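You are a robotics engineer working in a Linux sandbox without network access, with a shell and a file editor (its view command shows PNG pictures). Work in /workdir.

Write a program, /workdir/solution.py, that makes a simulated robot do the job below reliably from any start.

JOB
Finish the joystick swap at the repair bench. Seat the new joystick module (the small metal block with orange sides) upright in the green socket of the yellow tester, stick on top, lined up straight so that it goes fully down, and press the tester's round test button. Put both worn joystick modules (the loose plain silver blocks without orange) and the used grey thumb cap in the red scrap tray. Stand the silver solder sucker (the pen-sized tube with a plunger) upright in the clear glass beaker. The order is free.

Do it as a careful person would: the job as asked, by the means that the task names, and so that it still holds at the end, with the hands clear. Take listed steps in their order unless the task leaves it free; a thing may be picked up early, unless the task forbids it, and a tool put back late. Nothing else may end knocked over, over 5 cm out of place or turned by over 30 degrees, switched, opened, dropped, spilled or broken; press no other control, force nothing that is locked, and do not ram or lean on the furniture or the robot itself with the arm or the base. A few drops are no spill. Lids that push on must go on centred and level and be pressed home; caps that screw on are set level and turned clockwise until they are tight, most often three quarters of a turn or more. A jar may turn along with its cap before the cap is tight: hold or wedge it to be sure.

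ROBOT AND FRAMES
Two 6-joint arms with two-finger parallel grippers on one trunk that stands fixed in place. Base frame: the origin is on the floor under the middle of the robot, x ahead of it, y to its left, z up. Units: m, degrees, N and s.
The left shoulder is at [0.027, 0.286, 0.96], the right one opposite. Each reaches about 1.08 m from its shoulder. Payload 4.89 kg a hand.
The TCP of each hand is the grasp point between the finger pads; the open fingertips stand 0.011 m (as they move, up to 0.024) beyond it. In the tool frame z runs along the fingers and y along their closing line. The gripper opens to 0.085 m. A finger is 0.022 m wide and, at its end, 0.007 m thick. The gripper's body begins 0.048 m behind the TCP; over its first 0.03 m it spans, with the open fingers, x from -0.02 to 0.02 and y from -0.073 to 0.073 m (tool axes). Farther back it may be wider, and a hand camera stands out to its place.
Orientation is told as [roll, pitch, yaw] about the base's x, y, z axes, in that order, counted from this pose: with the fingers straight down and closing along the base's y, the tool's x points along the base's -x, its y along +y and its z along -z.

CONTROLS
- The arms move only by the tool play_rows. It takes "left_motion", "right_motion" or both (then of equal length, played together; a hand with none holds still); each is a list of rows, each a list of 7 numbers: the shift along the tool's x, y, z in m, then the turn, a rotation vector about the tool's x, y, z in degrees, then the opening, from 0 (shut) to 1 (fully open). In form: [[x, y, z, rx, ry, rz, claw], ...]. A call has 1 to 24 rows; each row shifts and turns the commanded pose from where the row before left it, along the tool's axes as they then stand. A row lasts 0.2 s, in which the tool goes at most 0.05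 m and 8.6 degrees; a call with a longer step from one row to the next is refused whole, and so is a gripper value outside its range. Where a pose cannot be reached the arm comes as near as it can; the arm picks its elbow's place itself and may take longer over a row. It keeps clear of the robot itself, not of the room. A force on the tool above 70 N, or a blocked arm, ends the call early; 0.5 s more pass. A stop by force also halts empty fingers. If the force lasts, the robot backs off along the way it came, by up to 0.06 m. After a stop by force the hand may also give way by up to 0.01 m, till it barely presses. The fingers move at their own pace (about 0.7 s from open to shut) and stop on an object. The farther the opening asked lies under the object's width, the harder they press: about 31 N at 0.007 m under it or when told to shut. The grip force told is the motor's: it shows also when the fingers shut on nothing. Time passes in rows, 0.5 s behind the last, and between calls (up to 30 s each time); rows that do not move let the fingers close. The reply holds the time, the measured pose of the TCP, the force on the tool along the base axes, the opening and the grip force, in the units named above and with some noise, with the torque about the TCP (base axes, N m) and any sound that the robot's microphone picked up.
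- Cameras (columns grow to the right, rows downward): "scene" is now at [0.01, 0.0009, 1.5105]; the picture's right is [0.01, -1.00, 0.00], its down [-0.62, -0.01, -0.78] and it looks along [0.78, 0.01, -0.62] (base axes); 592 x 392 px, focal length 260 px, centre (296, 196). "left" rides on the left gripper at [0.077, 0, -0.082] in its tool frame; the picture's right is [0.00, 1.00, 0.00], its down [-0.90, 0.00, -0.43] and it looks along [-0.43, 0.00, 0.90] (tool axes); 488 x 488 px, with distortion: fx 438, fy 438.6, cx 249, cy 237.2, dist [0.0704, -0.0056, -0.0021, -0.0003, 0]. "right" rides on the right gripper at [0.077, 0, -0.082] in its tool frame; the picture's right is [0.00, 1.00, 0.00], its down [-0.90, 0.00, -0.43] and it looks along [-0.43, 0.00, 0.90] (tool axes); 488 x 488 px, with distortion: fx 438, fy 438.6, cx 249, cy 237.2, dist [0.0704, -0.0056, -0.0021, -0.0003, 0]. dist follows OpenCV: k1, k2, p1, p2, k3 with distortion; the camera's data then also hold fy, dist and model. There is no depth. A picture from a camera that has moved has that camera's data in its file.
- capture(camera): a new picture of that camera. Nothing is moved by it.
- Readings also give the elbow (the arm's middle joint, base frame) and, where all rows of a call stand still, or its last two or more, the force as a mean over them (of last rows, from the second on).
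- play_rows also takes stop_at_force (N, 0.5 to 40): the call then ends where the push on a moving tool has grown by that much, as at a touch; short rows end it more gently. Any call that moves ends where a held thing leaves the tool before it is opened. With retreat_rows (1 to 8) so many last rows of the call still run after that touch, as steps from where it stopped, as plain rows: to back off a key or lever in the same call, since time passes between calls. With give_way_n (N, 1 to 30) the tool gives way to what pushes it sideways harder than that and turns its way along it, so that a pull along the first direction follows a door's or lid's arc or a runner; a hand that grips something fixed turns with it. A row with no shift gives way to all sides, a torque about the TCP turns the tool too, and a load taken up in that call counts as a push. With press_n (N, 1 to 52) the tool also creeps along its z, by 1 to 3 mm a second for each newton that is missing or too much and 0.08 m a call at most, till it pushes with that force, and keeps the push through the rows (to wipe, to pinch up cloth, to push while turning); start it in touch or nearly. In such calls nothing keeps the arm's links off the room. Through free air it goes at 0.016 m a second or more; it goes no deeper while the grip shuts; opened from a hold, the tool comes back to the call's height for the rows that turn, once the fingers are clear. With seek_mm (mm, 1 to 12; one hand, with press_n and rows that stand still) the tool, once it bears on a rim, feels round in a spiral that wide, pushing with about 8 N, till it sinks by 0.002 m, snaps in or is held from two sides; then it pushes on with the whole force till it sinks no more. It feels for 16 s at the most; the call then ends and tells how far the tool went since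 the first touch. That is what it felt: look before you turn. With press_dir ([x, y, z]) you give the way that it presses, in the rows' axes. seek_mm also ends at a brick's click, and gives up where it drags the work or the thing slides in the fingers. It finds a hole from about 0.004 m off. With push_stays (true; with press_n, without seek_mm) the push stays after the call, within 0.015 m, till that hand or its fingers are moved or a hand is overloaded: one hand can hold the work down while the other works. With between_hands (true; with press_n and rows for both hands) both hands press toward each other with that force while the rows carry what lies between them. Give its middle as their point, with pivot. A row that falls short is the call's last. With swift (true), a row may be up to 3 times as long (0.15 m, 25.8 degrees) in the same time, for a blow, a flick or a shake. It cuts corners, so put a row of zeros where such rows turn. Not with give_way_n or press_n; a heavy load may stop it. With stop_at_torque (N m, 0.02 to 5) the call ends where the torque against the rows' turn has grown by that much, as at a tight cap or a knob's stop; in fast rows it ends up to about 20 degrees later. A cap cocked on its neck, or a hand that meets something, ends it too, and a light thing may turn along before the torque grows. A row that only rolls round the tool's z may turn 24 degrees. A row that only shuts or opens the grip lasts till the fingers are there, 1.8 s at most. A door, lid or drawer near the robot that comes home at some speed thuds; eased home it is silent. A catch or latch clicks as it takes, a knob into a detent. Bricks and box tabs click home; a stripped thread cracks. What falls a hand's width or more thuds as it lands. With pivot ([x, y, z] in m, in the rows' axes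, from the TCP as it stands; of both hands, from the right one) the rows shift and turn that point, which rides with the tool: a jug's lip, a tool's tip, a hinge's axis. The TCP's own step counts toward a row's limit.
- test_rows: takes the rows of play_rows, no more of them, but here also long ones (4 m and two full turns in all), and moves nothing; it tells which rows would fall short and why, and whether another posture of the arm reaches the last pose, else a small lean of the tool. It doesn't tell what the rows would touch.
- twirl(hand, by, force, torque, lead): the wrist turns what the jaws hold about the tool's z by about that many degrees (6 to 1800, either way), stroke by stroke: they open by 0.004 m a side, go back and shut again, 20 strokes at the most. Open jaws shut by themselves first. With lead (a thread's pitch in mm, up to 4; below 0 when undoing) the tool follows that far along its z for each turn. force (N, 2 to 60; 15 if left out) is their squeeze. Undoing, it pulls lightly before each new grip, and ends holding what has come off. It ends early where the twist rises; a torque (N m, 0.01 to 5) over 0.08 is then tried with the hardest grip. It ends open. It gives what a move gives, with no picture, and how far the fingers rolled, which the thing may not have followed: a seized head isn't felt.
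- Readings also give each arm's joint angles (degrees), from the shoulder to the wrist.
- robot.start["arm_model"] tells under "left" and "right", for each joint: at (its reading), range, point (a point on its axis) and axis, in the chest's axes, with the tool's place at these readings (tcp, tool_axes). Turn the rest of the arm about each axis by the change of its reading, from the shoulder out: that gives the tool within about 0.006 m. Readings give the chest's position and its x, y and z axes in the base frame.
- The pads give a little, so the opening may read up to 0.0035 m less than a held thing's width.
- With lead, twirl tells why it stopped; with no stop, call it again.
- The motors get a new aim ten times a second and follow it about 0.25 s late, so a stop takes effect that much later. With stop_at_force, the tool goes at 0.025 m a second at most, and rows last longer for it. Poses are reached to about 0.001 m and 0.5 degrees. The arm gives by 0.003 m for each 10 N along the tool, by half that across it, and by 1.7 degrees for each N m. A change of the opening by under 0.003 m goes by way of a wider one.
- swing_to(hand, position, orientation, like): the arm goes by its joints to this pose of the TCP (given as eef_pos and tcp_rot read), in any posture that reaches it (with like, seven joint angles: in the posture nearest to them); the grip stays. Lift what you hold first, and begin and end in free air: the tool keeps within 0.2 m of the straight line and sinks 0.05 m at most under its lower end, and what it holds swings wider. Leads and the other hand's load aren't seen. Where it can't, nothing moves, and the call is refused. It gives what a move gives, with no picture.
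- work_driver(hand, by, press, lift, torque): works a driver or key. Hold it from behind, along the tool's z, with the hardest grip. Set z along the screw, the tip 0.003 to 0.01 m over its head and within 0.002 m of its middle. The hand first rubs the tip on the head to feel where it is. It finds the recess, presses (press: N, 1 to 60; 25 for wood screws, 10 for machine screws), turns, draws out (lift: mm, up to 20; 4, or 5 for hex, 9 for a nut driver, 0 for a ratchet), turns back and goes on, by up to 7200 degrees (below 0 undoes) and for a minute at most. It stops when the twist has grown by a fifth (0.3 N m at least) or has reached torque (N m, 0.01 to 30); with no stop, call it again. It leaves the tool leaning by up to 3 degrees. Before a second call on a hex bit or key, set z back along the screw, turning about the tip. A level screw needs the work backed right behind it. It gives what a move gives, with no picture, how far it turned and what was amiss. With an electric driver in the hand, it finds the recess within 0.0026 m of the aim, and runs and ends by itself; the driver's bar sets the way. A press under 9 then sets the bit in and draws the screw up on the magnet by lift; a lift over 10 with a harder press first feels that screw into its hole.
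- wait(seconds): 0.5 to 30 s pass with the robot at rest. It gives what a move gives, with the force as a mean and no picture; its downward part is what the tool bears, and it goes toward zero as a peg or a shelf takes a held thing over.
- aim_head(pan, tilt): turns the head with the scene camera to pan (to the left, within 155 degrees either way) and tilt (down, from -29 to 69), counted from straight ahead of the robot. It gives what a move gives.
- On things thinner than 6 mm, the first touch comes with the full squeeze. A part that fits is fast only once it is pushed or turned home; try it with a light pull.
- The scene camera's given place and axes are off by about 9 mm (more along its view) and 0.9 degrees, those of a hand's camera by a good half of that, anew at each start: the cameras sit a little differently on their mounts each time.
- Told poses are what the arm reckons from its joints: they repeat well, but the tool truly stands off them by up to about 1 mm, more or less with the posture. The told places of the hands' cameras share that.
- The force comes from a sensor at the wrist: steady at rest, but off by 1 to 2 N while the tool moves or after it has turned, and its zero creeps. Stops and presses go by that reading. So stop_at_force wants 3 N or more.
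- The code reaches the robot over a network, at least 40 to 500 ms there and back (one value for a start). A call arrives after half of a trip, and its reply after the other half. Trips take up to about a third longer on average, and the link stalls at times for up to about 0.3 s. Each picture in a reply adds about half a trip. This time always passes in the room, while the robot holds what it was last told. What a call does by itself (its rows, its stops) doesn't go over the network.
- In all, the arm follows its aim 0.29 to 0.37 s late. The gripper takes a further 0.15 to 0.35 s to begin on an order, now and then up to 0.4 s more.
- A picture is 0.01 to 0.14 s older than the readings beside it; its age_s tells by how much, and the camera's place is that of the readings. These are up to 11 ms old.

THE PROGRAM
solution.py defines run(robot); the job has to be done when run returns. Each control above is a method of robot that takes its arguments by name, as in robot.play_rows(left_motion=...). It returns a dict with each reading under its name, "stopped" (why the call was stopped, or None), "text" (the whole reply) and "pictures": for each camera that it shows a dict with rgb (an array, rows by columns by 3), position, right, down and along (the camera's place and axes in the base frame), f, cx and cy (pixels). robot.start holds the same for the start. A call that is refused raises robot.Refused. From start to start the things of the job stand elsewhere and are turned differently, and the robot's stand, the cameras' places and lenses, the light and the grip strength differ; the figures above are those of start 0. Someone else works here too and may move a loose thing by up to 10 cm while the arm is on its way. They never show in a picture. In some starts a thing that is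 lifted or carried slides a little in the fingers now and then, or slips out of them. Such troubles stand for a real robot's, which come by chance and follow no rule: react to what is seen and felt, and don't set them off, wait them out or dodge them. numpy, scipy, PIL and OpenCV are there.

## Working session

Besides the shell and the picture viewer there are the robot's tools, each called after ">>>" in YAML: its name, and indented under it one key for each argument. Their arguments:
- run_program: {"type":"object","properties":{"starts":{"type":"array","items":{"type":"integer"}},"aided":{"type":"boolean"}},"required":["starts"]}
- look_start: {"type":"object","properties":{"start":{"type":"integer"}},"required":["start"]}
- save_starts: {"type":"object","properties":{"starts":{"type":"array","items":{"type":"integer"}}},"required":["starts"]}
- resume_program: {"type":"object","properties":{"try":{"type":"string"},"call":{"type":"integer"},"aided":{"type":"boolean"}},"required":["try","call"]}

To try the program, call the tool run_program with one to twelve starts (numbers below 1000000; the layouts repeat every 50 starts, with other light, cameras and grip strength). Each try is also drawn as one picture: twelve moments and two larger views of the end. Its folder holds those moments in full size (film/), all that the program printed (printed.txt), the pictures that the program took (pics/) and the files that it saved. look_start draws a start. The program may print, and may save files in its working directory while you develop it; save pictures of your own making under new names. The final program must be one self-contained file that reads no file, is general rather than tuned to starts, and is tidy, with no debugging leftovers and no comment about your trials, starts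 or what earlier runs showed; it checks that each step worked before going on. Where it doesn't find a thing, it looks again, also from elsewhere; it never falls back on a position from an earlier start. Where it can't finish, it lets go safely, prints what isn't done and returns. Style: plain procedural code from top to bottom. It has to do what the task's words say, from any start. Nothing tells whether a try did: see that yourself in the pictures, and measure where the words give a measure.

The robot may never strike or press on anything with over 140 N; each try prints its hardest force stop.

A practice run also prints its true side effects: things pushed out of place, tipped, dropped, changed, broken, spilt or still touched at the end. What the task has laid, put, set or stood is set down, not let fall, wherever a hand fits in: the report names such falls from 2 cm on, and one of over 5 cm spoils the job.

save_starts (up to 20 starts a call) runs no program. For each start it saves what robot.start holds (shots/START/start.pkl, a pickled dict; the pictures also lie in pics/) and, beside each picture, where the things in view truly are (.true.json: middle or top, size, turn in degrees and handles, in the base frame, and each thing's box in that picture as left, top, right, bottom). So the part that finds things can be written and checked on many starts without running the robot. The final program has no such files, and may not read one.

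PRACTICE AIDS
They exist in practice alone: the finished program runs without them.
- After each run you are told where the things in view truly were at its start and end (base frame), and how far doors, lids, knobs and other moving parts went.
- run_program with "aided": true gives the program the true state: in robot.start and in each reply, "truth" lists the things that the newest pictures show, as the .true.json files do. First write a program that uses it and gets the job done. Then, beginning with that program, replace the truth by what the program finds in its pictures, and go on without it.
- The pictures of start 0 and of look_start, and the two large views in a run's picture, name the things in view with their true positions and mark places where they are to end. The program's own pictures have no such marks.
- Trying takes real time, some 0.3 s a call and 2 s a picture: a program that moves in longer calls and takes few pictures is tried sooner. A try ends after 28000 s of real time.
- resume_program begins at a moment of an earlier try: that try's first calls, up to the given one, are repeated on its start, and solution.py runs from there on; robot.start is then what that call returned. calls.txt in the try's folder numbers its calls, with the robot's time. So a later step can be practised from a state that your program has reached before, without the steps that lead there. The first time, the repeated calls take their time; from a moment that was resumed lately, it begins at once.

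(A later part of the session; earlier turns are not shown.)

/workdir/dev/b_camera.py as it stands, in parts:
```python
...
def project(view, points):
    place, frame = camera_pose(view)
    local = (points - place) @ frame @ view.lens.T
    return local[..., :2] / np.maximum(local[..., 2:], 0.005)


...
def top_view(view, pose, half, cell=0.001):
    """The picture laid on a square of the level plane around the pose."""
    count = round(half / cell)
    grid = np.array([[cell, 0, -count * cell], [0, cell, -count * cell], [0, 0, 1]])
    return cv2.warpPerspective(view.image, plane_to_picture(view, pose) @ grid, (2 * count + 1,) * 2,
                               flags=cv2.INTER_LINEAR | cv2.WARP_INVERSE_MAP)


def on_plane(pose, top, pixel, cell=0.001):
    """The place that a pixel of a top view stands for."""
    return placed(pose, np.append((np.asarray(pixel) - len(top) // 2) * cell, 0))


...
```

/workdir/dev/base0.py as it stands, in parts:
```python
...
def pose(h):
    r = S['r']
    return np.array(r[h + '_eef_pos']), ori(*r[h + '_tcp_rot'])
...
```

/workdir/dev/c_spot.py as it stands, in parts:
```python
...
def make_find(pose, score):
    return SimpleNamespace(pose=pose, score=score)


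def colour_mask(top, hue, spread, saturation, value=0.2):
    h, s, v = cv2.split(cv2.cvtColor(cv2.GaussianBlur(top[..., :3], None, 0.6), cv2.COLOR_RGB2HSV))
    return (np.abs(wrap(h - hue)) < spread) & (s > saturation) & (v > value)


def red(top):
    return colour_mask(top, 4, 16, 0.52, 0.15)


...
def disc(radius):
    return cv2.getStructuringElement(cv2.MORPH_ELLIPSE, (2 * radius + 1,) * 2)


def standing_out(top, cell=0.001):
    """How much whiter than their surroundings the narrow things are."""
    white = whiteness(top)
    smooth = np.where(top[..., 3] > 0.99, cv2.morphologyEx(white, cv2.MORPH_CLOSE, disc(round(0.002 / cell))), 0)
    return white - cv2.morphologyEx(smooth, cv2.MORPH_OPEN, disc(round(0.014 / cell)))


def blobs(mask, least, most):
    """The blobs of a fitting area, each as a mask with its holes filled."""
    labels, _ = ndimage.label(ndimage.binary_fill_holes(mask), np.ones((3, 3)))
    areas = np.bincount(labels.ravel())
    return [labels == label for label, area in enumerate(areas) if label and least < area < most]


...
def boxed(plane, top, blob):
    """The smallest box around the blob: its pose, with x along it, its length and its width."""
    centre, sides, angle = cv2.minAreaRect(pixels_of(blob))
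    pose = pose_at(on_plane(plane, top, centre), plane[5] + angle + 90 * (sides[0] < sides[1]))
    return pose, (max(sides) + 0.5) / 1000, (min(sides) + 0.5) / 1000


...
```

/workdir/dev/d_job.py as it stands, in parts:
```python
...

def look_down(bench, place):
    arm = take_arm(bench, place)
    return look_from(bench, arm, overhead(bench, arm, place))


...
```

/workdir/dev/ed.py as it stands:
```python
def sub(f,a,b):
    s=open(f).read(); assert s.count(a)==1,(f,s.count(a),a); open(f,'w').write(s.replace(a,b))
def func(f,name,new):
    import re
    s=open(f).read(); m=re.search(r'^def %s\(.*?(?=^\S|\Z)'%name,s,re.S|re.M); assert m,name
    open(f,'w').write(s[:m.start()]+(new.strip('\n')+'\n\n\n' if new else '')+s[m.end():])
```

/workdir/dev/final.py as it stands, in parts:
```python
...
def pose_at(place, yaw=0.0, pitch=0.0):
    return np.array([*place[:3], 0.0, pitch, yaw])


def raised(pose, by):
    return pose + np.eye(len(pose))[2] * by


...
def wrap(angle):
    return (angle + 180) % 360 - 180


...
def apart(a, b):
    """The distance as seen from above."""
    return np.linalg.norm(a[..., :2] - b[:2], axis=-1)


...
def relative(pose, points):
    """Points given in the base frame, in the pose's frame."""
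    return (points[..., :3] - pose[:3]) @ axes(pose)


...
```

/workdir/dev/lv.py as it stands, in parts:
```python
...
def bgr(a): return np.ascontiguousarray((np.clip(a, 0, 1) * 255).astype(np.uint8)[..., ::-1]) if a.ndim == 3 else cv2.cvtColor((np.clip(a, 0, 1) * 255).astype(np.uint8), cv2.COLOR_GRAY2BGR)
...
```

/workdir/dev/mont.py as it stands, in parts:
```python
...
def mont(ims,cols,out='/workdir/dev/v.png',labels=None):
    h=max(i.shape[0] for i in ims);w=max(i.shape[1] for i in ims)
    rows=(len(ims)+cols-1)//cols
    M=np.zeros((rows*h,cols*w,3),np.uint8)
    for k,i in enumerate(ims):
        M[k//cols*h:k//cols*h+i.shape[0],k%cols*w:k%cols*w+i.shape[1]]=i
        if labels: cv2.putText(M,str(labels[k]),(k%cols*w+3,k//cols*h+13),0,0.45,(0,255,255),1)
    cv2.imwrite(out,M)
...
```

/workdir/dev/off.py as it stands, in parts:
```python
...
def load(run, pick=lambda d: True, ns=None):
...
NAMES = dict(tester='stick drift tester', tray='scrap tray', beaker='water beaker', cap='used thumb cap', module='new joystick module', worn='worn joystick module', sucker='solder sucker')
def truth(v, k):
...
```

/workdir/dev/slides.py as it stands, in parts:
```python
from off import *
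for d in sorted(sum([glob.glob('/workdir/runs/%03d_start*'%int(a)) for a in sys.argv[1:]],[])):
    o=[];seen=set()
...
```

>>> run_program:
  starts: [21,18,27]
  aided: true

```text
start 21: the program crashed; ended at 127 s after 77 calls; force stops 0; side effects: used cap is still touched; picture: runs/018_start21/film.png
truly, at the start (base frame, m): new joystick module middle [0.617, 0.137, 0.861], turned 21.0 degrees; tester socket top [0.52, 0.208, 0.878], turned -90.0 degrees; drift tester test button middle [0.498, 0.148, 0.88], slid to -0.0 (shut 0.0, open 0.002); worn joystick module middle [0.862, -0.099, 0.866], turned -114.0 degrees; scrap tray top [0.541, -0.145, 0.852], turned -10.0 degrees; worn joystick module middle [0.668, -0.032, 0.857], turned -90.0 degrees; used thumb cap middle [0.454, 0.269, 0.859], turned 19.0 degrees; solder sucker middle [0.808, -0.133, 0.865], turned -82.0 degrees; water beaker middle [0.478, 0.043, 0.897], turned -163.0 degrees; stick drift tester middle [0.52, 0.17, 0.867], turned -90.0 degrees; scrap tray middle [0.541, -0.145, 0.867], turned -10.0 degrees; tweezers middle [0.691, 0.182, 0.853], turned -90.0 degrees; solder sucker plunger middle [0.698, -0.149, 0.865], slid to -0.0 (shut 0.0, open 0.036); tweezers leg middle [0.696, 0.18, 0.853], turned to -0.0 degrees (shut 0.0, open 4.0); pry tool middle [0.716, 0.195, 0.852], turned -94.0 degrees; solder sucker release button middle [0.753, -0.141, 0.876], slid to -0.0 (shut 0.0, open 0.002)
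truly, at the end (base frame, m): tester socket top [0.52, 0.208, 0.878], turned -90.0 degrees; drift tester test button middle [0.498, 0.148, 0.88], slid to -0.0 (shut 0.0, open 0.002); scrap tray top [0.541, -0.145, 0.852], turned -10.0 degrees; used thumb cap middle [0.463, 0.264, 0.859], turned 18.0 degrees; solder sucker middle [0.808, -0.133, 0.865], turned -82.0 degrees; water beaker middle [0.478, 0.043, 0.897], turned -163.0 degrees; stick drift tester middle [0.52, 0.17, 0.867], turned -90.0 degrees; tweezers middle [0.691, 0.182, 0.853], turned -90.0 degrees; tweezers leg middle [0.696, 0.18, 0.853], turned to -0.0 degrees (shut 0.0, open 4.0); pry tool middle [0.716, 0.195, 0.852], turned -94.0 degrees; screw tray middle [0.824, 0.302, 0.854], turned -90.0 degrees; flux tin lid middle [0.838, 0.375, 0.867], turned -90.0 degrees; controller front shell middle [0.789, 0.038, 0.871], turned -90.0 degrees; scrap tray middle [0.541, -0.145, 0.867], turned -10.0 degrees; brass wool tip cleaner middle [0.888, 0.312, 0.87], turned -90.0 degrees; controller chassis middle [0.833, 0.05, 0.928], turned -90.0 degrees
truly, parts that move: drift tester test button slides from 0 (shut) to 2 (open) mm: -0 at the start, -0 to -0 on the way, -0 at the end; solder sucker plunger slides from 0 (shut) to 36 (open) mm: -0 at the start, -0 to -0 on the way, -0 at the end; tweezers leg turns from 0 (shut) to 4 (open) degrees: -0 at the start, -0 to -0 on the way, -0 at the end; solder sucker release button slides from 0 (shut) to 2 (open) mm: -0 at the start, -0 to -0 on the way, -0 at the end; long holder jaw slides from 0 (shut) to 8 (open) mm: 0 at the start, 0 to 0 on the way, 0 at the end; holder cradle turns from 0 (shut) to 40 (open) degrees: -0 at the start, -0 to -0 on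 the way, -0 at the end; long jaw clamp screw turns from 0 (shut) to 720 (open) degrees: 1.3 at the start, 1.3 to 1.3 on the way, 1.3 at the end; short jaw clamp screw turns from 0 (shut) to 63 (open) degrees: 1.5 at the start, 1.5 to 1.5 on the way, 1.5 at the end
new joystick module 0.025 0 0 -> [ 26. -32.  -4.] 126
Traceback (most recent call last):
  File "solution.py", line 1082, in run
    try: _run(spy)
         ~~~~^^^^^
  File "solution.py", line 1100, in _run
    hover(bench, arm, g, 0.032); set_grip(arm, 0)
    ~~~~~^^^^^^^^^^^^^^^^^^^^^^
  File "solution.py", line 764, in hover
    raise Trouble("the place is out of reach")
<run_path>.Trouble: the place is out of reach

start 18: the program ran to its end; ended at 262 s after 178 calls; force stops 0; side effects: none; picture: runs/018_start18/film.png
truly, at the start (base frame, m): new joystick module middle [0.663, 0.011, 0.861], turned 128.0 degrees; tester socket top [0.52, 0.208, 0.878], turned -90.0 degrees; drift tester test button middle [0.498, 0.148, 0.88], slid to -0.0 (shut 0.0, open 0.002); worn joystick module middle [0.862, -0.099, 0.866], turned -114.0 degrees; scrap tray top [0.625, -0.138, 0.852], turned 145.0 degrees; worn joystick module middle [0.668, -0.032, 0.857], turned -90.0 degrees; used thumb cap middle [0.387, 0.165, 0.859], turned 5.0 degrees; solder sucker middle [0.808, -0.133, 0.865], turned -82.0 degrees; water beaker middle [0.481, 0.018, 0.897], turned -144.0 degrees; scrap tray middle [0.625, -0.138, 0.867], turned 145.0 degrees; stick drift tester middle [0.52, 0.17, 0.867], turned -90.0 degrees; solder sucker plunger middle [0.698, -0.149, 0.865], slid to -0.0 (shut 0.0, open 0.036); solder sucker release button middle [0.753, -0.141, 0.876], slid to -0.0 (shut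 0.0, open 0.002); joystick carton middle [0.786, -0.087, 0.866], turned -92.0 degrees; ring forceps middle [0.811, -0.162, 0.857], turned -90.0 degrees; forceps arm middle [0.799, -0.181, 0.857], turned to 0.0 degrees (shut 0.0, open 32.0)
truly, at the end (base frame, m): new joystick module middle [0.692, 0.038, 0.858], turned 166.0 degrees; drift tester test button middle [0.498, 0.148, 0.88], slid to -0.0 (shut 0.0, open 0.002); scrap tray top [0.625, -0.138, 0.852], turned 145.0 degrees; worn joystick module middle [0.602, 0.045, 0.857], turned 7.0 degrees; solder sucker middle [0.808, -0.133, 0.865], turned -82.0 degrees; water beaker middle [0.481, 0.018, 0.897], turned -144.0 degrees; controller chassis middle [0.833, 0.05, 0.928], turned -90.0 degrees; controller front shell middle [0.789, 0.038, 0.871], turned -90.0 degrees; scrap tray middle [0.625, -0.138, 0.867], turned 145.0 degrees; joystick carton middle [0.786, -0.087, 0.866], turned -92.0 degrees; controller main board middle [0.878, 0.035, 0.924], turned -90.0 degrees; holder cradle middle [0.865, 0.029, 0.898], turned to -0.0 degrees (shut 0.0, open 40.0); tweezers leg middle [0.696, 0.18, 0.853], turned to -0.0 degrees (shut 0.0, open 4.0); tweezers middle [0.691, 0.182, 0.853], turned -90.0 degrees; stick drift tester middle [0.52, 0.17, 0.867], turned -90.0 degrees; circuit board holder middle [0.867, 0.014, 0.879], turned -90.0 degrees
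truly, parts that move: drift tester test button slides from 0 (shut) to 2 (open) mm: -0 at the start, -0 to -0 on the way, -0 at the end; solder sucker plunger slides from 0 (shut) to 36 (open) mm: -0 at the start, -0 to -0 on the way, -0 at the end; solder sucker release button slides from 0 (shut) to 2 (open) mm: -0 at the start, -0 to -0 on the way, -0 at the end; forceps arm turns from 0 (shut) to 32 (open) degrees: 0 at the start, 0 to 0 on the way, 0 at the end; tweezers leg turns from 0 (shut) to 4 (open) degrees: -0 at the start, -0 to -0 on the way, -0 at the end; holder cradle turns from 0 (shut) to 40 (open) degrees: -0 at the start, -0 to -0 on the way, -0 at the end; long holder jaw slides from 0 (shut) to 8 (open) mm: 0 at the start, 0 to 0 on the way, 0 at the end; long jaw clamp screw turns from 0 (shut) to 720 (open) degrees: 1.3 at the start, 1.3 to 1.3 on the way, 1.3 at the end
new joystick module 0.025 0 0 -> [29. 27. -3.] 90
used thumb cap 0.025 0 0 -> [2. 0. 0.] 0
used thumb cap 0.045 0 0 -> [ 0. 19.  0.] 0
used thumb cap 0.063 0 0 -> [ 0. -5.  0.] 0
used thumb cap 0.045 0.05 0 -> [ 6. 46.  0.] 0
used thumb cap 0.063 0.05 0 -> [15. 63.  1.] 101
worn joystick module 0.025 0 0 -> [41.  2.  0.] 90
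worn joystick module 0.045 0 0 -> [-15.  -7.   0.] 90
worn joystick module 0.063 0 0 -> [-92.  82.   0.] 90

start 27: the program crashed; ended at 111 s after 53 calls; force stops 1, the hardest at 70 N; side effects: tester is still touched; picture: runs/018_start27/film.png
truly, at the start (base frame, m): new joystick module middle [0.59, 0.177, 0.861], turned 113.0 degrees; tester socket top [0.52, 0.158, 0.878], turned -90.0 degrees; drift tester test button middle [0.498, 0.098, 0.88], slid to -0.0 (shut 0.0, open 0.002); worn joystick module middle [0.862, -0.149, 0.866], turned -114.0 degrees; scrap tray top [0.582, -0.062, 0.852], turned 4.0 degrees; worn joystick module middle [0.668, -0.082, 0.857], turned -90.0 degrees; used thumb cap middle [0.35, 0.083, 0.859], turned 106.0 degrees; solder sucker middle [0.808, -0.183, 0.865], turned -82.0 degrees; water beaker middle [0.425, -0.193, 0.897], turned 177.0 degrees; stick drift tester middle [0.52, 0.12, 0.867], turned -90.0 degrees; tweezers middle [0.691, 0.132, 0.853], turned -90.0 degrees; tweezers leg middle [0.696, 0.13, 0.853], turned to -0.0 degrees (shut 0.0, open 4.0); pry tool middle [0.716, 0.145, 0.852], turned -94.0 degrees; scrap tray middle [0.582, -0.062, 0.867], turned 4.0 degrees; solder sucker plunger middle [0.698, -0.199, 0.865], slid to -0.0 (shut 0.0, open 0.036); controller chassis middle [0.833, 0.0, 0.928], turned -90.0 degrees
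truly, at the end (base frame, m): new joystick module middle [0.59, 0.177, 0.861], turned 113.0 degrees; tester socket top [0.52, 0.158, 0.878], turned -90.0 degrees; drift tester test button middle [0.498, 0.098, 0.88], slid to -0.0 (shut 0.0, open 0.002); scrap tray top [0.582, -0.062, 0.852], turned 4.0 degrees; used thumb cap middle [0.35, 0.083, 0.859], turned 106.0 degrees; solder sucker middle [0.808, -0.183, 0.865], turned -82.0 degrees; water beaker middle [0.425, -0.193, 0.897], turned 177.0 degrees; stick drift tester middle [0.52, 0.12, 0.867], turned -90.0 degrees; tweezers middle [0.691, 0.132, 0.853], turned -90.0 degrees; tweezers leg middle [0.696, 0.13, 0.853], turned to -0.0 degrees (shut 0.0, open 4.0); pry tool middle [0.716, 0.145, 0.852], turned -94.0 degrees; scrap tray middle [0.582, -0.062, 0.867], turned 4.0 degrees; screw tray middle [0.824, 0.252, 0.854], turned -90.0 degrees; controller front shell middle [0.789, -0.012, 0.871], turned -90.0 degrees; controller chassis middle [0.833, 0.0, 0.928], turned -90.0 degrees; precision screwdriver middle [0.916, 0.136, 0.861], turned -89.0 degrees
truly, parts that move: drift tester test button slides from 0 (shut) to 2 (open) mm: -0 at the start, -0 to -0 on the way, -0 at the end; tweezers leg turns from 0 (shut) to 4 (open) degrees: -0 at the start, -0 to -0 on the way, -0 at the end; solder sucker plunger slides from 0 (shut) to 36 (open) mm: -0 at the start, -0 to -0 on the way, -0 at the end; long jaw clamp screw turns from 0 (shut) to 720 (open) degrees: 1.3 at the start, 1.3 to 1.3 on the way, 1.3 at the end; holder cradle turns from 0 (shut) to 40 (open) degrees: -0 at the start, -0 to -0 on the way, -0 at the end; long holder jaw slides from 0 (shut) to 8 (open) mm: 0 at the start, 0 to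 0 on the way, 0 at the end; solder sucker release button slides from 0 (shut) to 2 (open) mm: -0 at the start, -0 to -0 on the way, -0 at the end; forceps arm turns from 0 (shut) to 32 (open) degrees: 0 at the start, 0 to 0 on the way, 0 at the end
Traceback (most recent call last):
  File "solution.py", line 1082, in run
    try: _run(spy)
         ~~~~^^^^^
  File "solution.py", line 1100, in _run
    hover(bench, arm, g, 0.032); set_grip(arm, 0)
    ~~~~~^^^^^^^^^^^^^^^^^^^^^^
  File "solution.py", line 762, in hover
    move(arm, aloft(arm, pose, bench.height + 0.16), pose)
    ~~~~^^^^^^^^^^^^^^^^^^^^^^^^^^^^^^^^^^^^^^^^^^^^^^^^^^
  File "solution.py", line 176, in move
    raise Trouble(stopped)
<run_path>.Trouble: stopped in row 4 (left hand): the force on the tool passed its limit at 70 N (the readings are from after the stop); the commanded pose is now the measured one
```

```bash
cd /workdir/dev; cat > t11.py <<'E'
from off import *
ims=[]
def crop(v,c,h=26,z=5):
    q=project(v,c[:3]).astype(int); return cv2.resize(bgr(v.image[q[1]-h:q[1]+h,q[0]-h:q[0]+h,:3]),None,fx=z,fy=z,interpolation=cv2.INTER_CUBIC)
for r,k,lab in [('18.21','module','new'),('18.18','module','new'),('18.18','cap','cap'),('18.18','worn','0.019')]:
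    V=list(load(r,lambda d:'look_around' in d['stack'] and lab in d['label']))
    for v in V[:3]: ims.append(crop(v,min(truth(v,k),key=lambda p:apart(p,v.place))))
    print([t for t in V[0].truth if t['name']==NAMES[k]][-1])
for r in ['16.15','16.16','16.22','16.24','16.25','16.29']:
    v=next(load(r,lambda d:d['stack'][0]=='pick_up_module')); ims.append(cv2.resize(crop(v,truth(v,'module')[0],40),(260,260)))
mont(ims,6)
import json
s=pickle.load(open(sorted(glob.glob('/workdir/shots/*/start.pkl'))[0],'rb'))
m=s['arm_model']['right']
for k in m: print(k,np.round(m[k],3).tolist())
E
python3 t11.py
```

```text
{'name': 'new joystick module', 'centre': [0.643, 0.105, 0.857], 'size': [0.021, 0.016, 0.022], 'yaw': 58.0, 'tilt': 126, 'foot_top_z': [0.842, 0.871]}
{'name': 'new joystick module', 'centre': [0.692, 0.038, 0.858], 'size': [0.021, 0.016, 0.022], 'yaw': 166.0, 'tilt': 90, 'foot_top_z': [0.85, 0.866]}
{'name': 'used thumb cap', 'centre': [0.41, 0.288, 0.86], 'size': [0.025, 0.024, 0.019], 'yaw': -11.0, 'tilt': 101, 'foot_top_z': [0.846, 0.873]}
{'name': 'worn joystick module', 'centre': [0.602, 0.045, 0.857], 'size': [0.019, 0.014, 0.022], 'yaw': 7.0, 'tilt': 90, 'foot_top_z': [0.85, 0.864]}
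at [10.94, -10.87, 0.0, 84.56, 73.71, 90.02, 10.99]
range [[-170.0, 170.0], [-95.0, 112.0], [0.0, 0.0], [2.0, 164.0], [-66.0, 273.0], [-170.0, 170.0], [-175.0, 175.0]]
point [[0.06, -0.42, 0.0], [0.034, -0.284, 0.0], [0.034, -0.284, 0.0], [-0.02, -0.428, 0.417], [0.349, -0.357, 0.527], [0.325, -0.232, 0.527], [0.424, -0.213, 0.428]]
axis [[0.0, 0.0, 1.0], [-0.19, 0.982, 0.0], [0.0, 0.0, 0.0], [-0.19, 0.982, 0.0], [0.19, -0.982, 0.0], [-0.982, -0.19, -0.0], [0.0, -0.0, -1.0]]Traceback (most recent call last):
  File "/workdir/dev/t11.py", line 15, in <module>
    for k in m: print(k,np.round(m[k],3).tolist())
                        ~~~~~~~~^^^^^^^^
    return _wrapfunc(a, 'round', decimals=decimals, out=out)
    return _wrapit(obj, method, *args, **kwds)
    result = getattr(arr, method)(*args, **kwds)
numpy._core._exceptions._UFuncOutputCastingError: Cannot cast ufunc 'multiply' output from dtype('float64') to dtype('bool') with casting rule 'same_kind'
```

View /workdir/dev/v.png

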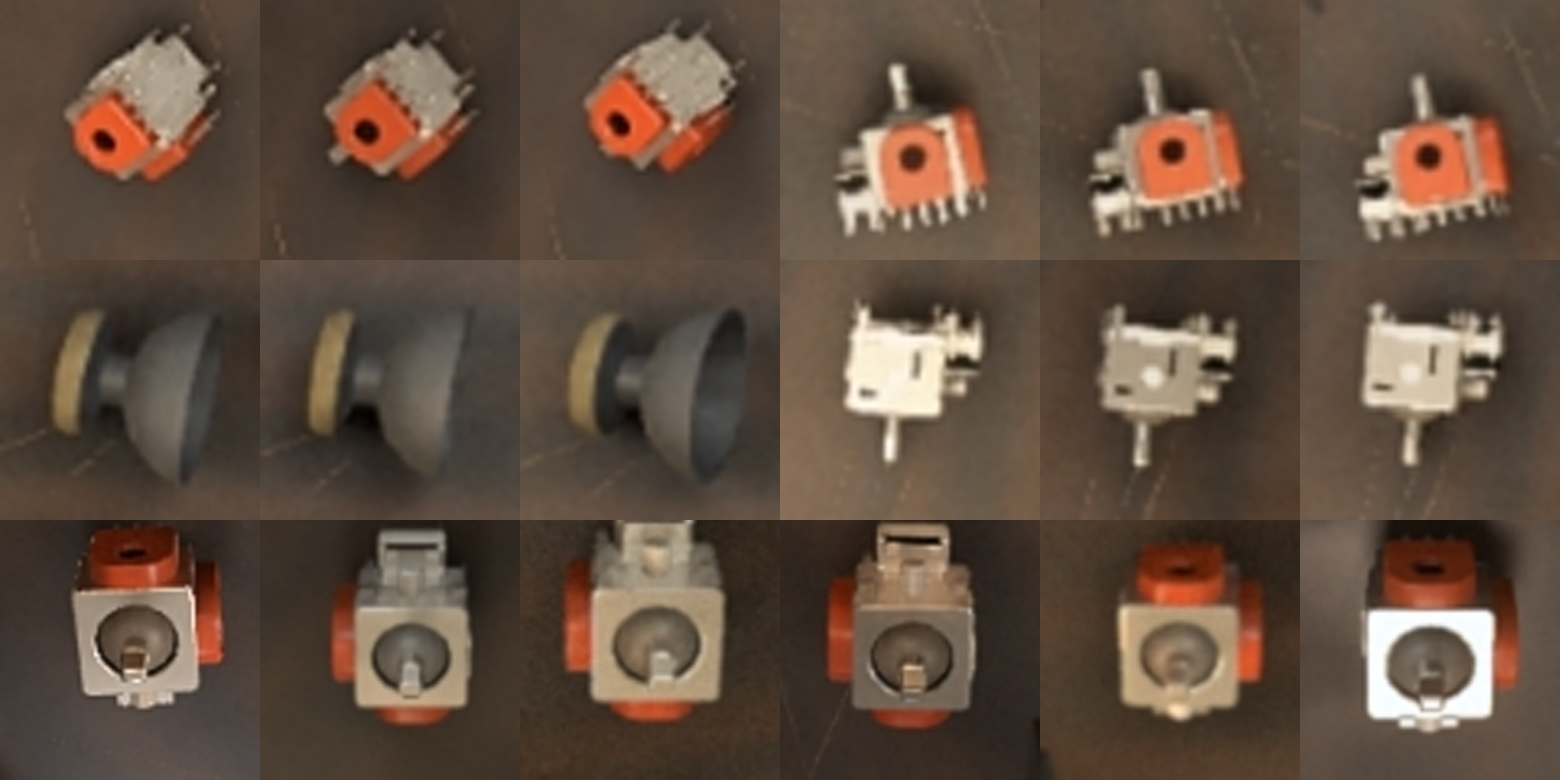

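```bash
cd /workdir/dev; cat > m1.py <<'E'
from functools import cache
from itertools import product
# A module's parts as boxes in mm around the middle of its body, and whether they are orange.
MODULE_PARTS = [(((-6.5, 6.5), (-6.5, 6.5), (-6.5, 6)), False), (((6.5, 11.5), (-3.3, 3.3), (-7, 0)), False),
                (((-1, 1), (-1, 1), (6, 14)), False),
                (((-9.2, -6.5), (-4.3, 4.3), (-5, 5)), True), (((-4.3, 4.3), (6.5, 9.2), (-5, 5)), True)]

def orange(top):
    mask = colour_mask(top, 12, 13, 0.5, 0.4)
    for blob in blobs(red(top), 1000, np.inf):
        mask &= ~ndimage.binary_dilation(blob, iterations=2)
    return mask

@cache
def module_likeness(yaw, tilt, spin):
    """A module from above in half millimetres, as two channels: metal and orange."""
    turn = Rotation.from_euler("ZYZ", [yaw, -tilt, spin], degrees=True)
    parts = [(turn.apply(list(product(*box))), is_orange) for box, is_orange in MODULE_PARTS]
    image = np.zeros((195, 195, 2), np.float32)
    for corners, is_orange in sorted(parts, key=lambda part: part[0][:, 2].mean()):
        cv2.fillConvexPoly(image, cv2.convexHull(np.int32(corners[:, :2] * 6 + 97.5)), (1 - is_orange, 1.5 * is_orange))
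    return cv2.resize(image, (65, 65), interpolation=cv2.INTER_AREA)

def spot_module(view, place, half, dbg=None):
    plane = raised(place, 0.01)
    top = top_view(view, plane, half)
    rests = [*product(range(0, 360, 3), [0], [0]), *product(range(0, 360, 10), [90, 128], [0, 90, 180, 270])]
    for blob in blobs(ndimage.binary_dilation(orange(top), disc(3)), 90, 600):
        spot = boxed(plane, top, blob)[0] * [1, 1, 1, 0, 0, 0]
        close = top_view(view, spot, 0.035, 0.0005)
        sides = colour_mask(close, 10, 14, 0.5, 0.3)
        metal = np.clip(standing_out(close, 0.0005) / 0.3 - 0.3, 0, 1)
        image = np.dstack([metal * ~sides, 1.5 * sides]).astype(np.float32)[18:-18, 18:-18]
        matches = [(cv2.minMaxLoc(cv2.matchTemplate(image, module_likeness(*rest), cv2.TM_CCOEFF_NORMED))[1::2], rest) for rest in rests]
        (fit, pixel), (yaw, tilt, spin) = max(matches)
        f = make_find(pose_at(on_plane(spot, image, np.add(pixel, 32), 0.0005), yaw, -tilt), fit)
        f.second = max(m[0][0] for m in matches if (m[1][1] > 0) != (tilt > 0) or abs(wrap(m[1][0] - yaw)) > 40); f.image = image; f.close = close[18:-18, 18:-18]; f.like = module_likeness(yaw, tilt, spin)
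        yield f
E
cat > t12.py <<'E'
from off import *
exec(open('m1.py').read())
runs=[d.split('/')[-1].replace('_start','.') for a in (12,13,14,16) for d in sorted(glob.glob('/workdir/runs/%03d_start*'%a))]
ims=[]
def show(f): ims.extend([bgr(f.close[...,:3]),bgr(np.dstack([f.image[...,0]+f.image[...,1],f.image[...,0],f.image[...,0]]))])
t0=time.time()
for r in runs[8:]+['18.21','18.18']:
    V=list(load(r,lambda d:'look_down' in d['stack'] and 'new' in d['label']))
    if not V: continue
    v=V[-1] if r[:2]=='18' else V[0]; m=truth(v,'module')[0]
    F=sorted(spot_module(v,pose_at([m[0],m[1],0.85]),0.23),key=lambda f:-f.score); f=F[0]; show(f)
    print(r,'%.2f/%.2f'%(f.score,f.second),((f.pose-m)[:2]*1000).round(),f.pose[4],wrap(f.pose[5]-m[5]),[round(g.score,2) for g in F[1:4]])
print(time.time()-t0)
mont(ims,12)
E
python3 t12.py
```

```text
013.12 0.82/0.71 [-0.  0.] 0.0 2.0 [0.39]
013.35 0.87/0.73 [-0.  0.] 0.0 0.0 []
013.5 0.86/0.71 [-0.  0.] 0.0 -1.0 [0.52, 0.25]
013.7 0.86/0.75 [0. 2.] 0.0 -3.0 []
014.13 0.83/0.72 [ 0. -0.] 0.0 4.0 []
014.14 0.85/0.68 [1. 0.] 0.0 1.0 []
014.16 0.87/0.73 [ 1. -0.] 0.0 -2.0 []
014.17 0.86/0.75 [-1.  1.] 0.0 2.0 [0.31]
014.18 0.87/0.72 [-1. -1.] 0.0 1.0 [0.28]
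014.20 0.86/0.74 [-1.  2.] 0.0 -2.0 []
014.21 0.85/0.69 [-2.  1.] 0.0 -3.0 []
016.15 0.87/0.70 [-1.  0.] 0.0 0.0 []
016.16 0.87/0.74 [ 1. -1.] 0.0 1.0 []
016.22 0.83/0.73 [-1.  0.] 0.0 1.0 []
016.23 0.88/0.75 [1. 1.] 0.0 0.0 []
016.24 0.87/0.72 [1. 1.] 0.0 -1.0 [0.49, 0.3]
016.25 0.84/0.70 [-1.  1.] 0.0 -2.0 []
016.26 0.86/0.73 [1. 2.] 0.0 1.0 [0.25]
016.27 0.87/0.73 [1. 1.] 0.0 1.0 []
016.28 0.86/0.69 [-0.  1.] 0.0 -1.0 []
016.29 0.88/0.72 [0. 1.] 0.0 1.0 []
016.30 0.86/0.76 [2. 0.] 0.0 -1.0 []
016.31 0.88/0.71 [0. 0.] 0.0 -2.0 []
18.21 0.82/0.62 [-1.  4.] -128.0 2.0 []
18.18 0.83/0.76 [-2. -3.] -90.0 94.0 []
24.047527551651
```

View /workdir/dev/v.png

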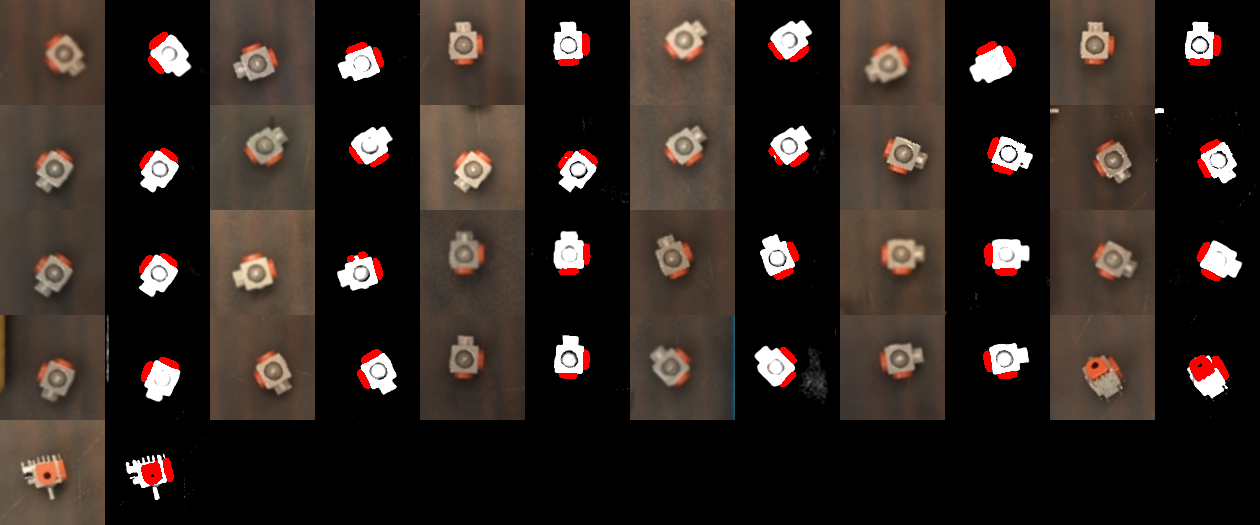

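```bash
cd /workdir/dev; python3 - <<'E'
from ed import *
func('m1.py','orange','''
def orangeness(top):
    return np.clip(cv2.GaussianBlur(top[..., 0] - top[..., 1], None, 0.6) / 0.12 - 1, 0, 1)
''')
sub('m1.py',"orange(top), disc(3)), 90, 600","orangeness(top) > 0.5, disc(4)), 120, 700")
sub('m1.py',"colour_mask(close, 10, 14, 0.5, 0.3)","orangeness(close)")
sub('m1.py',"metal * ~sides","metal * (1 - sides)")
E
cat > t13.py <<'E'
from off import *
exec(open('m1.py').read())
runs=[d.split('/')[-1].replace('_start','.') for a in (13,14,16) for d in sorted(glob.glob('/workdir/runs/%03d_start*'%a))]
for r in runs+['18.21','18.18']:
    V=list(load(r,lambda d:'look_down' in d['stack'] and 'new' in d['label']))
    if not V: continue
    v=V[-1] if r[:2]=='18' else V[0]; m=truth(v,'module')[0]
    F=sorted(spot_module(v,pose_at([m[0],m[1],0.85]),0.23),key=lambda f:-f.score); f=F[0]
    rg=f.close[...,0]-f.close[...,1]
    o=''
    if r[:2]!='18':
        t0=time.time(); G=[]
        for w,p in zip(list(load(r,lambda d:'survey' in d['stack']))[:8],[(0.42, 0.22), (0.64, 0.22), (0.82, 0.12), (0.42, 0.0), (0.42, -0.18),(0.64, 0.0), (0.64, -0.18), (0.82, -0.15)]):
            G+=list(spot_module(w,pose_at([*p,0.85]),0.23))
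        o='survey true %s false %d %.2f  %.0fs'%([round(g.score,2) for g in G if apart(g.pose,m)<0.02],len(G),max([0]+[g.score for g in G if apart(g.pose,m)>=0.02]),time.time()-t0)
    print(r,'%.2f/%.2f'%(f.score,f.second),f.pose[4],wrap(f.pose[5]-m[5]),'rg %.2f %.2f'%(np.median(rg),np.percentile(rg,99.5)),o)
E
python3 t13.py
```

```text
013.12 0.87/0.70 0.0 2.0 rg 0.07 0.35 survey true [0.75, 0.81, 0.85, 0.79] false 11 0.70  7s
013.35 0.91/0.73 0.0 0.0 rg 0.05 0.41 survey true [0.75, 0.9] false 12 0.56  7s
013.5 0.90/0.71 0.0 -1.0 rg 0.07 0.41 survey true [0.84, 0.83] false 14 0.62  7s
013.7 0.87/0.71 0.0 -3.0 rg 0.08 0.40 survey true [0.8, 0.82, 0.74] false 13 0.60  6s
014.13 0.86/0.71 0.0 1.0 rg 0.08 0.38 survey true [0.72, 0.66, 0.88, 0.77] false 10 0.59  5s
014.14 0.89/0.69 0.0 1.0 rg 0.07 0.41 survey true [0.89, 0.8] false 13 0.64  7s
014.16 0.91/0.73 0.0 -2.0 rg 0.05 0.34 survey true [0.78, 0.78, 0.89, 0.85] false 8 0.63  5s
014.17 0.91/0.75 0.0 2.0 rg 0.04 0.35 survey true [0.69, 0.85, 0.84] false 10 0.64  6s
014.18 0.89/0.70 0.0 1.0 rg 0.08 0.40 survey true [0.86, 0.86, 0.72, 0.59] false 13 0.58  7s
014.20 0.91/0.72 0.0 -2.0 rg 0.06 0.37 survey true [0.77, 0.8, 0.88, 0.61] false 18 0.65  10s
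014.21 0.88/0.70 0.0 0.0 rg 0.06 0.43 survey true [0.69, 0.82, 0.79, 0.8] false 10 0.58  6s
016.15 0.90/0.72 0.0 0.0 rg 0.06 0.38 survey true [0.8, 0.52, 0.87, 0.75, 0.79] false 11 0.60  7s
016.16 0.92/0.74 0.0 -2.0 rg 0.04 0.31 survey true [0.77, 0.78, 0.89, 0.86] false 7 0.65  4s
016.22 0.89/0.71 0.0 1.0 rg 0.08 0.39 survey true [0.82, 0.7, 0.86, 0.76] false 15 0.59  8s
016.23 0.91/0.74 0.0 0.0 rg 0.04 0.34 survey true [0.81, 0.83] false 15 0.64  8s
016.24 0.90/0.72 0.0 -1.0 rg 0.06 0.39 survey true [0.78, 0.85, 0.84] false 10 0.59  7s
016.25 0.88/0.71 0.0 1.0 rg 0.07 0.41 survey true [0.72, 0.88, 0.8] false 7 0.57  5s
016.26 0.90/0.73 0.0 -2.0 rg 0.06 0.36 survey true [0.77, 0.81, 0.78, 0.85] false 14 0.63  10s
016.27 0.92/0.74 0.0 1.0 rg 0.05 0.36 survey true [0.76, 0.9, 0.5, 0.71] false 17 0.71  10s
016.28 0.89/0.70 0.0 2.0 rg 0.07 0.38 survey true [0.68, 0.62, 0.8, 0.83] false 7 0.60  4s
016.29 0.91/0.73 0.0 1.0 rg 0.05 0.31 survey true [0.92, 0.82] false 12 0.60  6s
016.30 0.91/0.76 0.0 -1.0 rg 0.04 0.33 survey true [0.82, 0.86, 0.47, 0.8] false 12 0.56  6s
016.31 0.92/0.73 0.0 1.0 rg 0.05 0.35 survey true [0.8, 0.89, 0.68, 0.68] false 16 0.60  10s
18.21 0.83/0.66 -128.0 2.0 rg 0.06 0.55 
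18.18 0.78/0.72 -90.0 94.0 rg 0.07 0.48 
```

```bash
cd /workdir/dev; cat > slides.py <<'E'
from off import *
import re
for d in sorted(sum([glob.glob('/workdir/runs/%03d_start*'%int(a)) for a in sys.argv[1:]],[])):
    o=[];seen=set(); known={}; hold=None; last={}
    for l in open(d+'/log.txt'):
        m=re.match(r'\d+ play_rows \S+ (\w+) \d+ \S* (\[.*?\]) (\[.*?\]).* w (\S+)',l)
        if m:
            w=float(m[4])
            if w<0.0245 and last.get(m[1],1)>=0.0245: hold=np.array(eval(m[2])+eval(m[3])); at=dict(known); seen=set()
            last[m[1]]=w
        m=re.match(r'(\d+) capture',l)
        if not m: continue
        p=pickle.load(open(d+'/v%03d.pkl'%int(m[1]),'rb'))
        for t in p['truth']:
            if t['name'] in (NAMES['cap'],NAMES['module'],NAMES['worn']):
                k=t['name'][0]+str(t['size'][0])[-2:]; c=known[k]=np.array(t['centre'])
                if 0.003<p['width']<0.0245 and np.linalg.norm(c-p['tool'][:3])<0.04 and k not in seen and k in at:
                    seen.add(k); o.append('%s %3d%3.0f'%(k[0],t['tilt'],(relative(p['tool'],c)-relative(hold,at[k]))[2]*1000))
            if t['name']=='solder sucker' and p['stack'][0]=='stand_sucker': o.append('s%d'%t['tilt'])
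    print(d[-11:].ljust(12),'|'.join(o))
E
python3 slides.py 14 16 | grep -E 's8[2-9]'
```

```text
014_start14  n   1 -1|u   1  0|w 178 -0|w  90  0|s83|s62
016_start16  n   0  0|u   0 -1|w 179  2|w  91 -0|s88|s86|s61
016_start22  n   2 -0|u   1  0|w 179  2|w  92 -2|s84|s62
016_start27  n   0  0|u   0  0|w 180 -3|w  90 -0|s84|s62
016_start28  n   1 -0|u   0 -0|w 178 -0|w  90 -0|s84|s62
```

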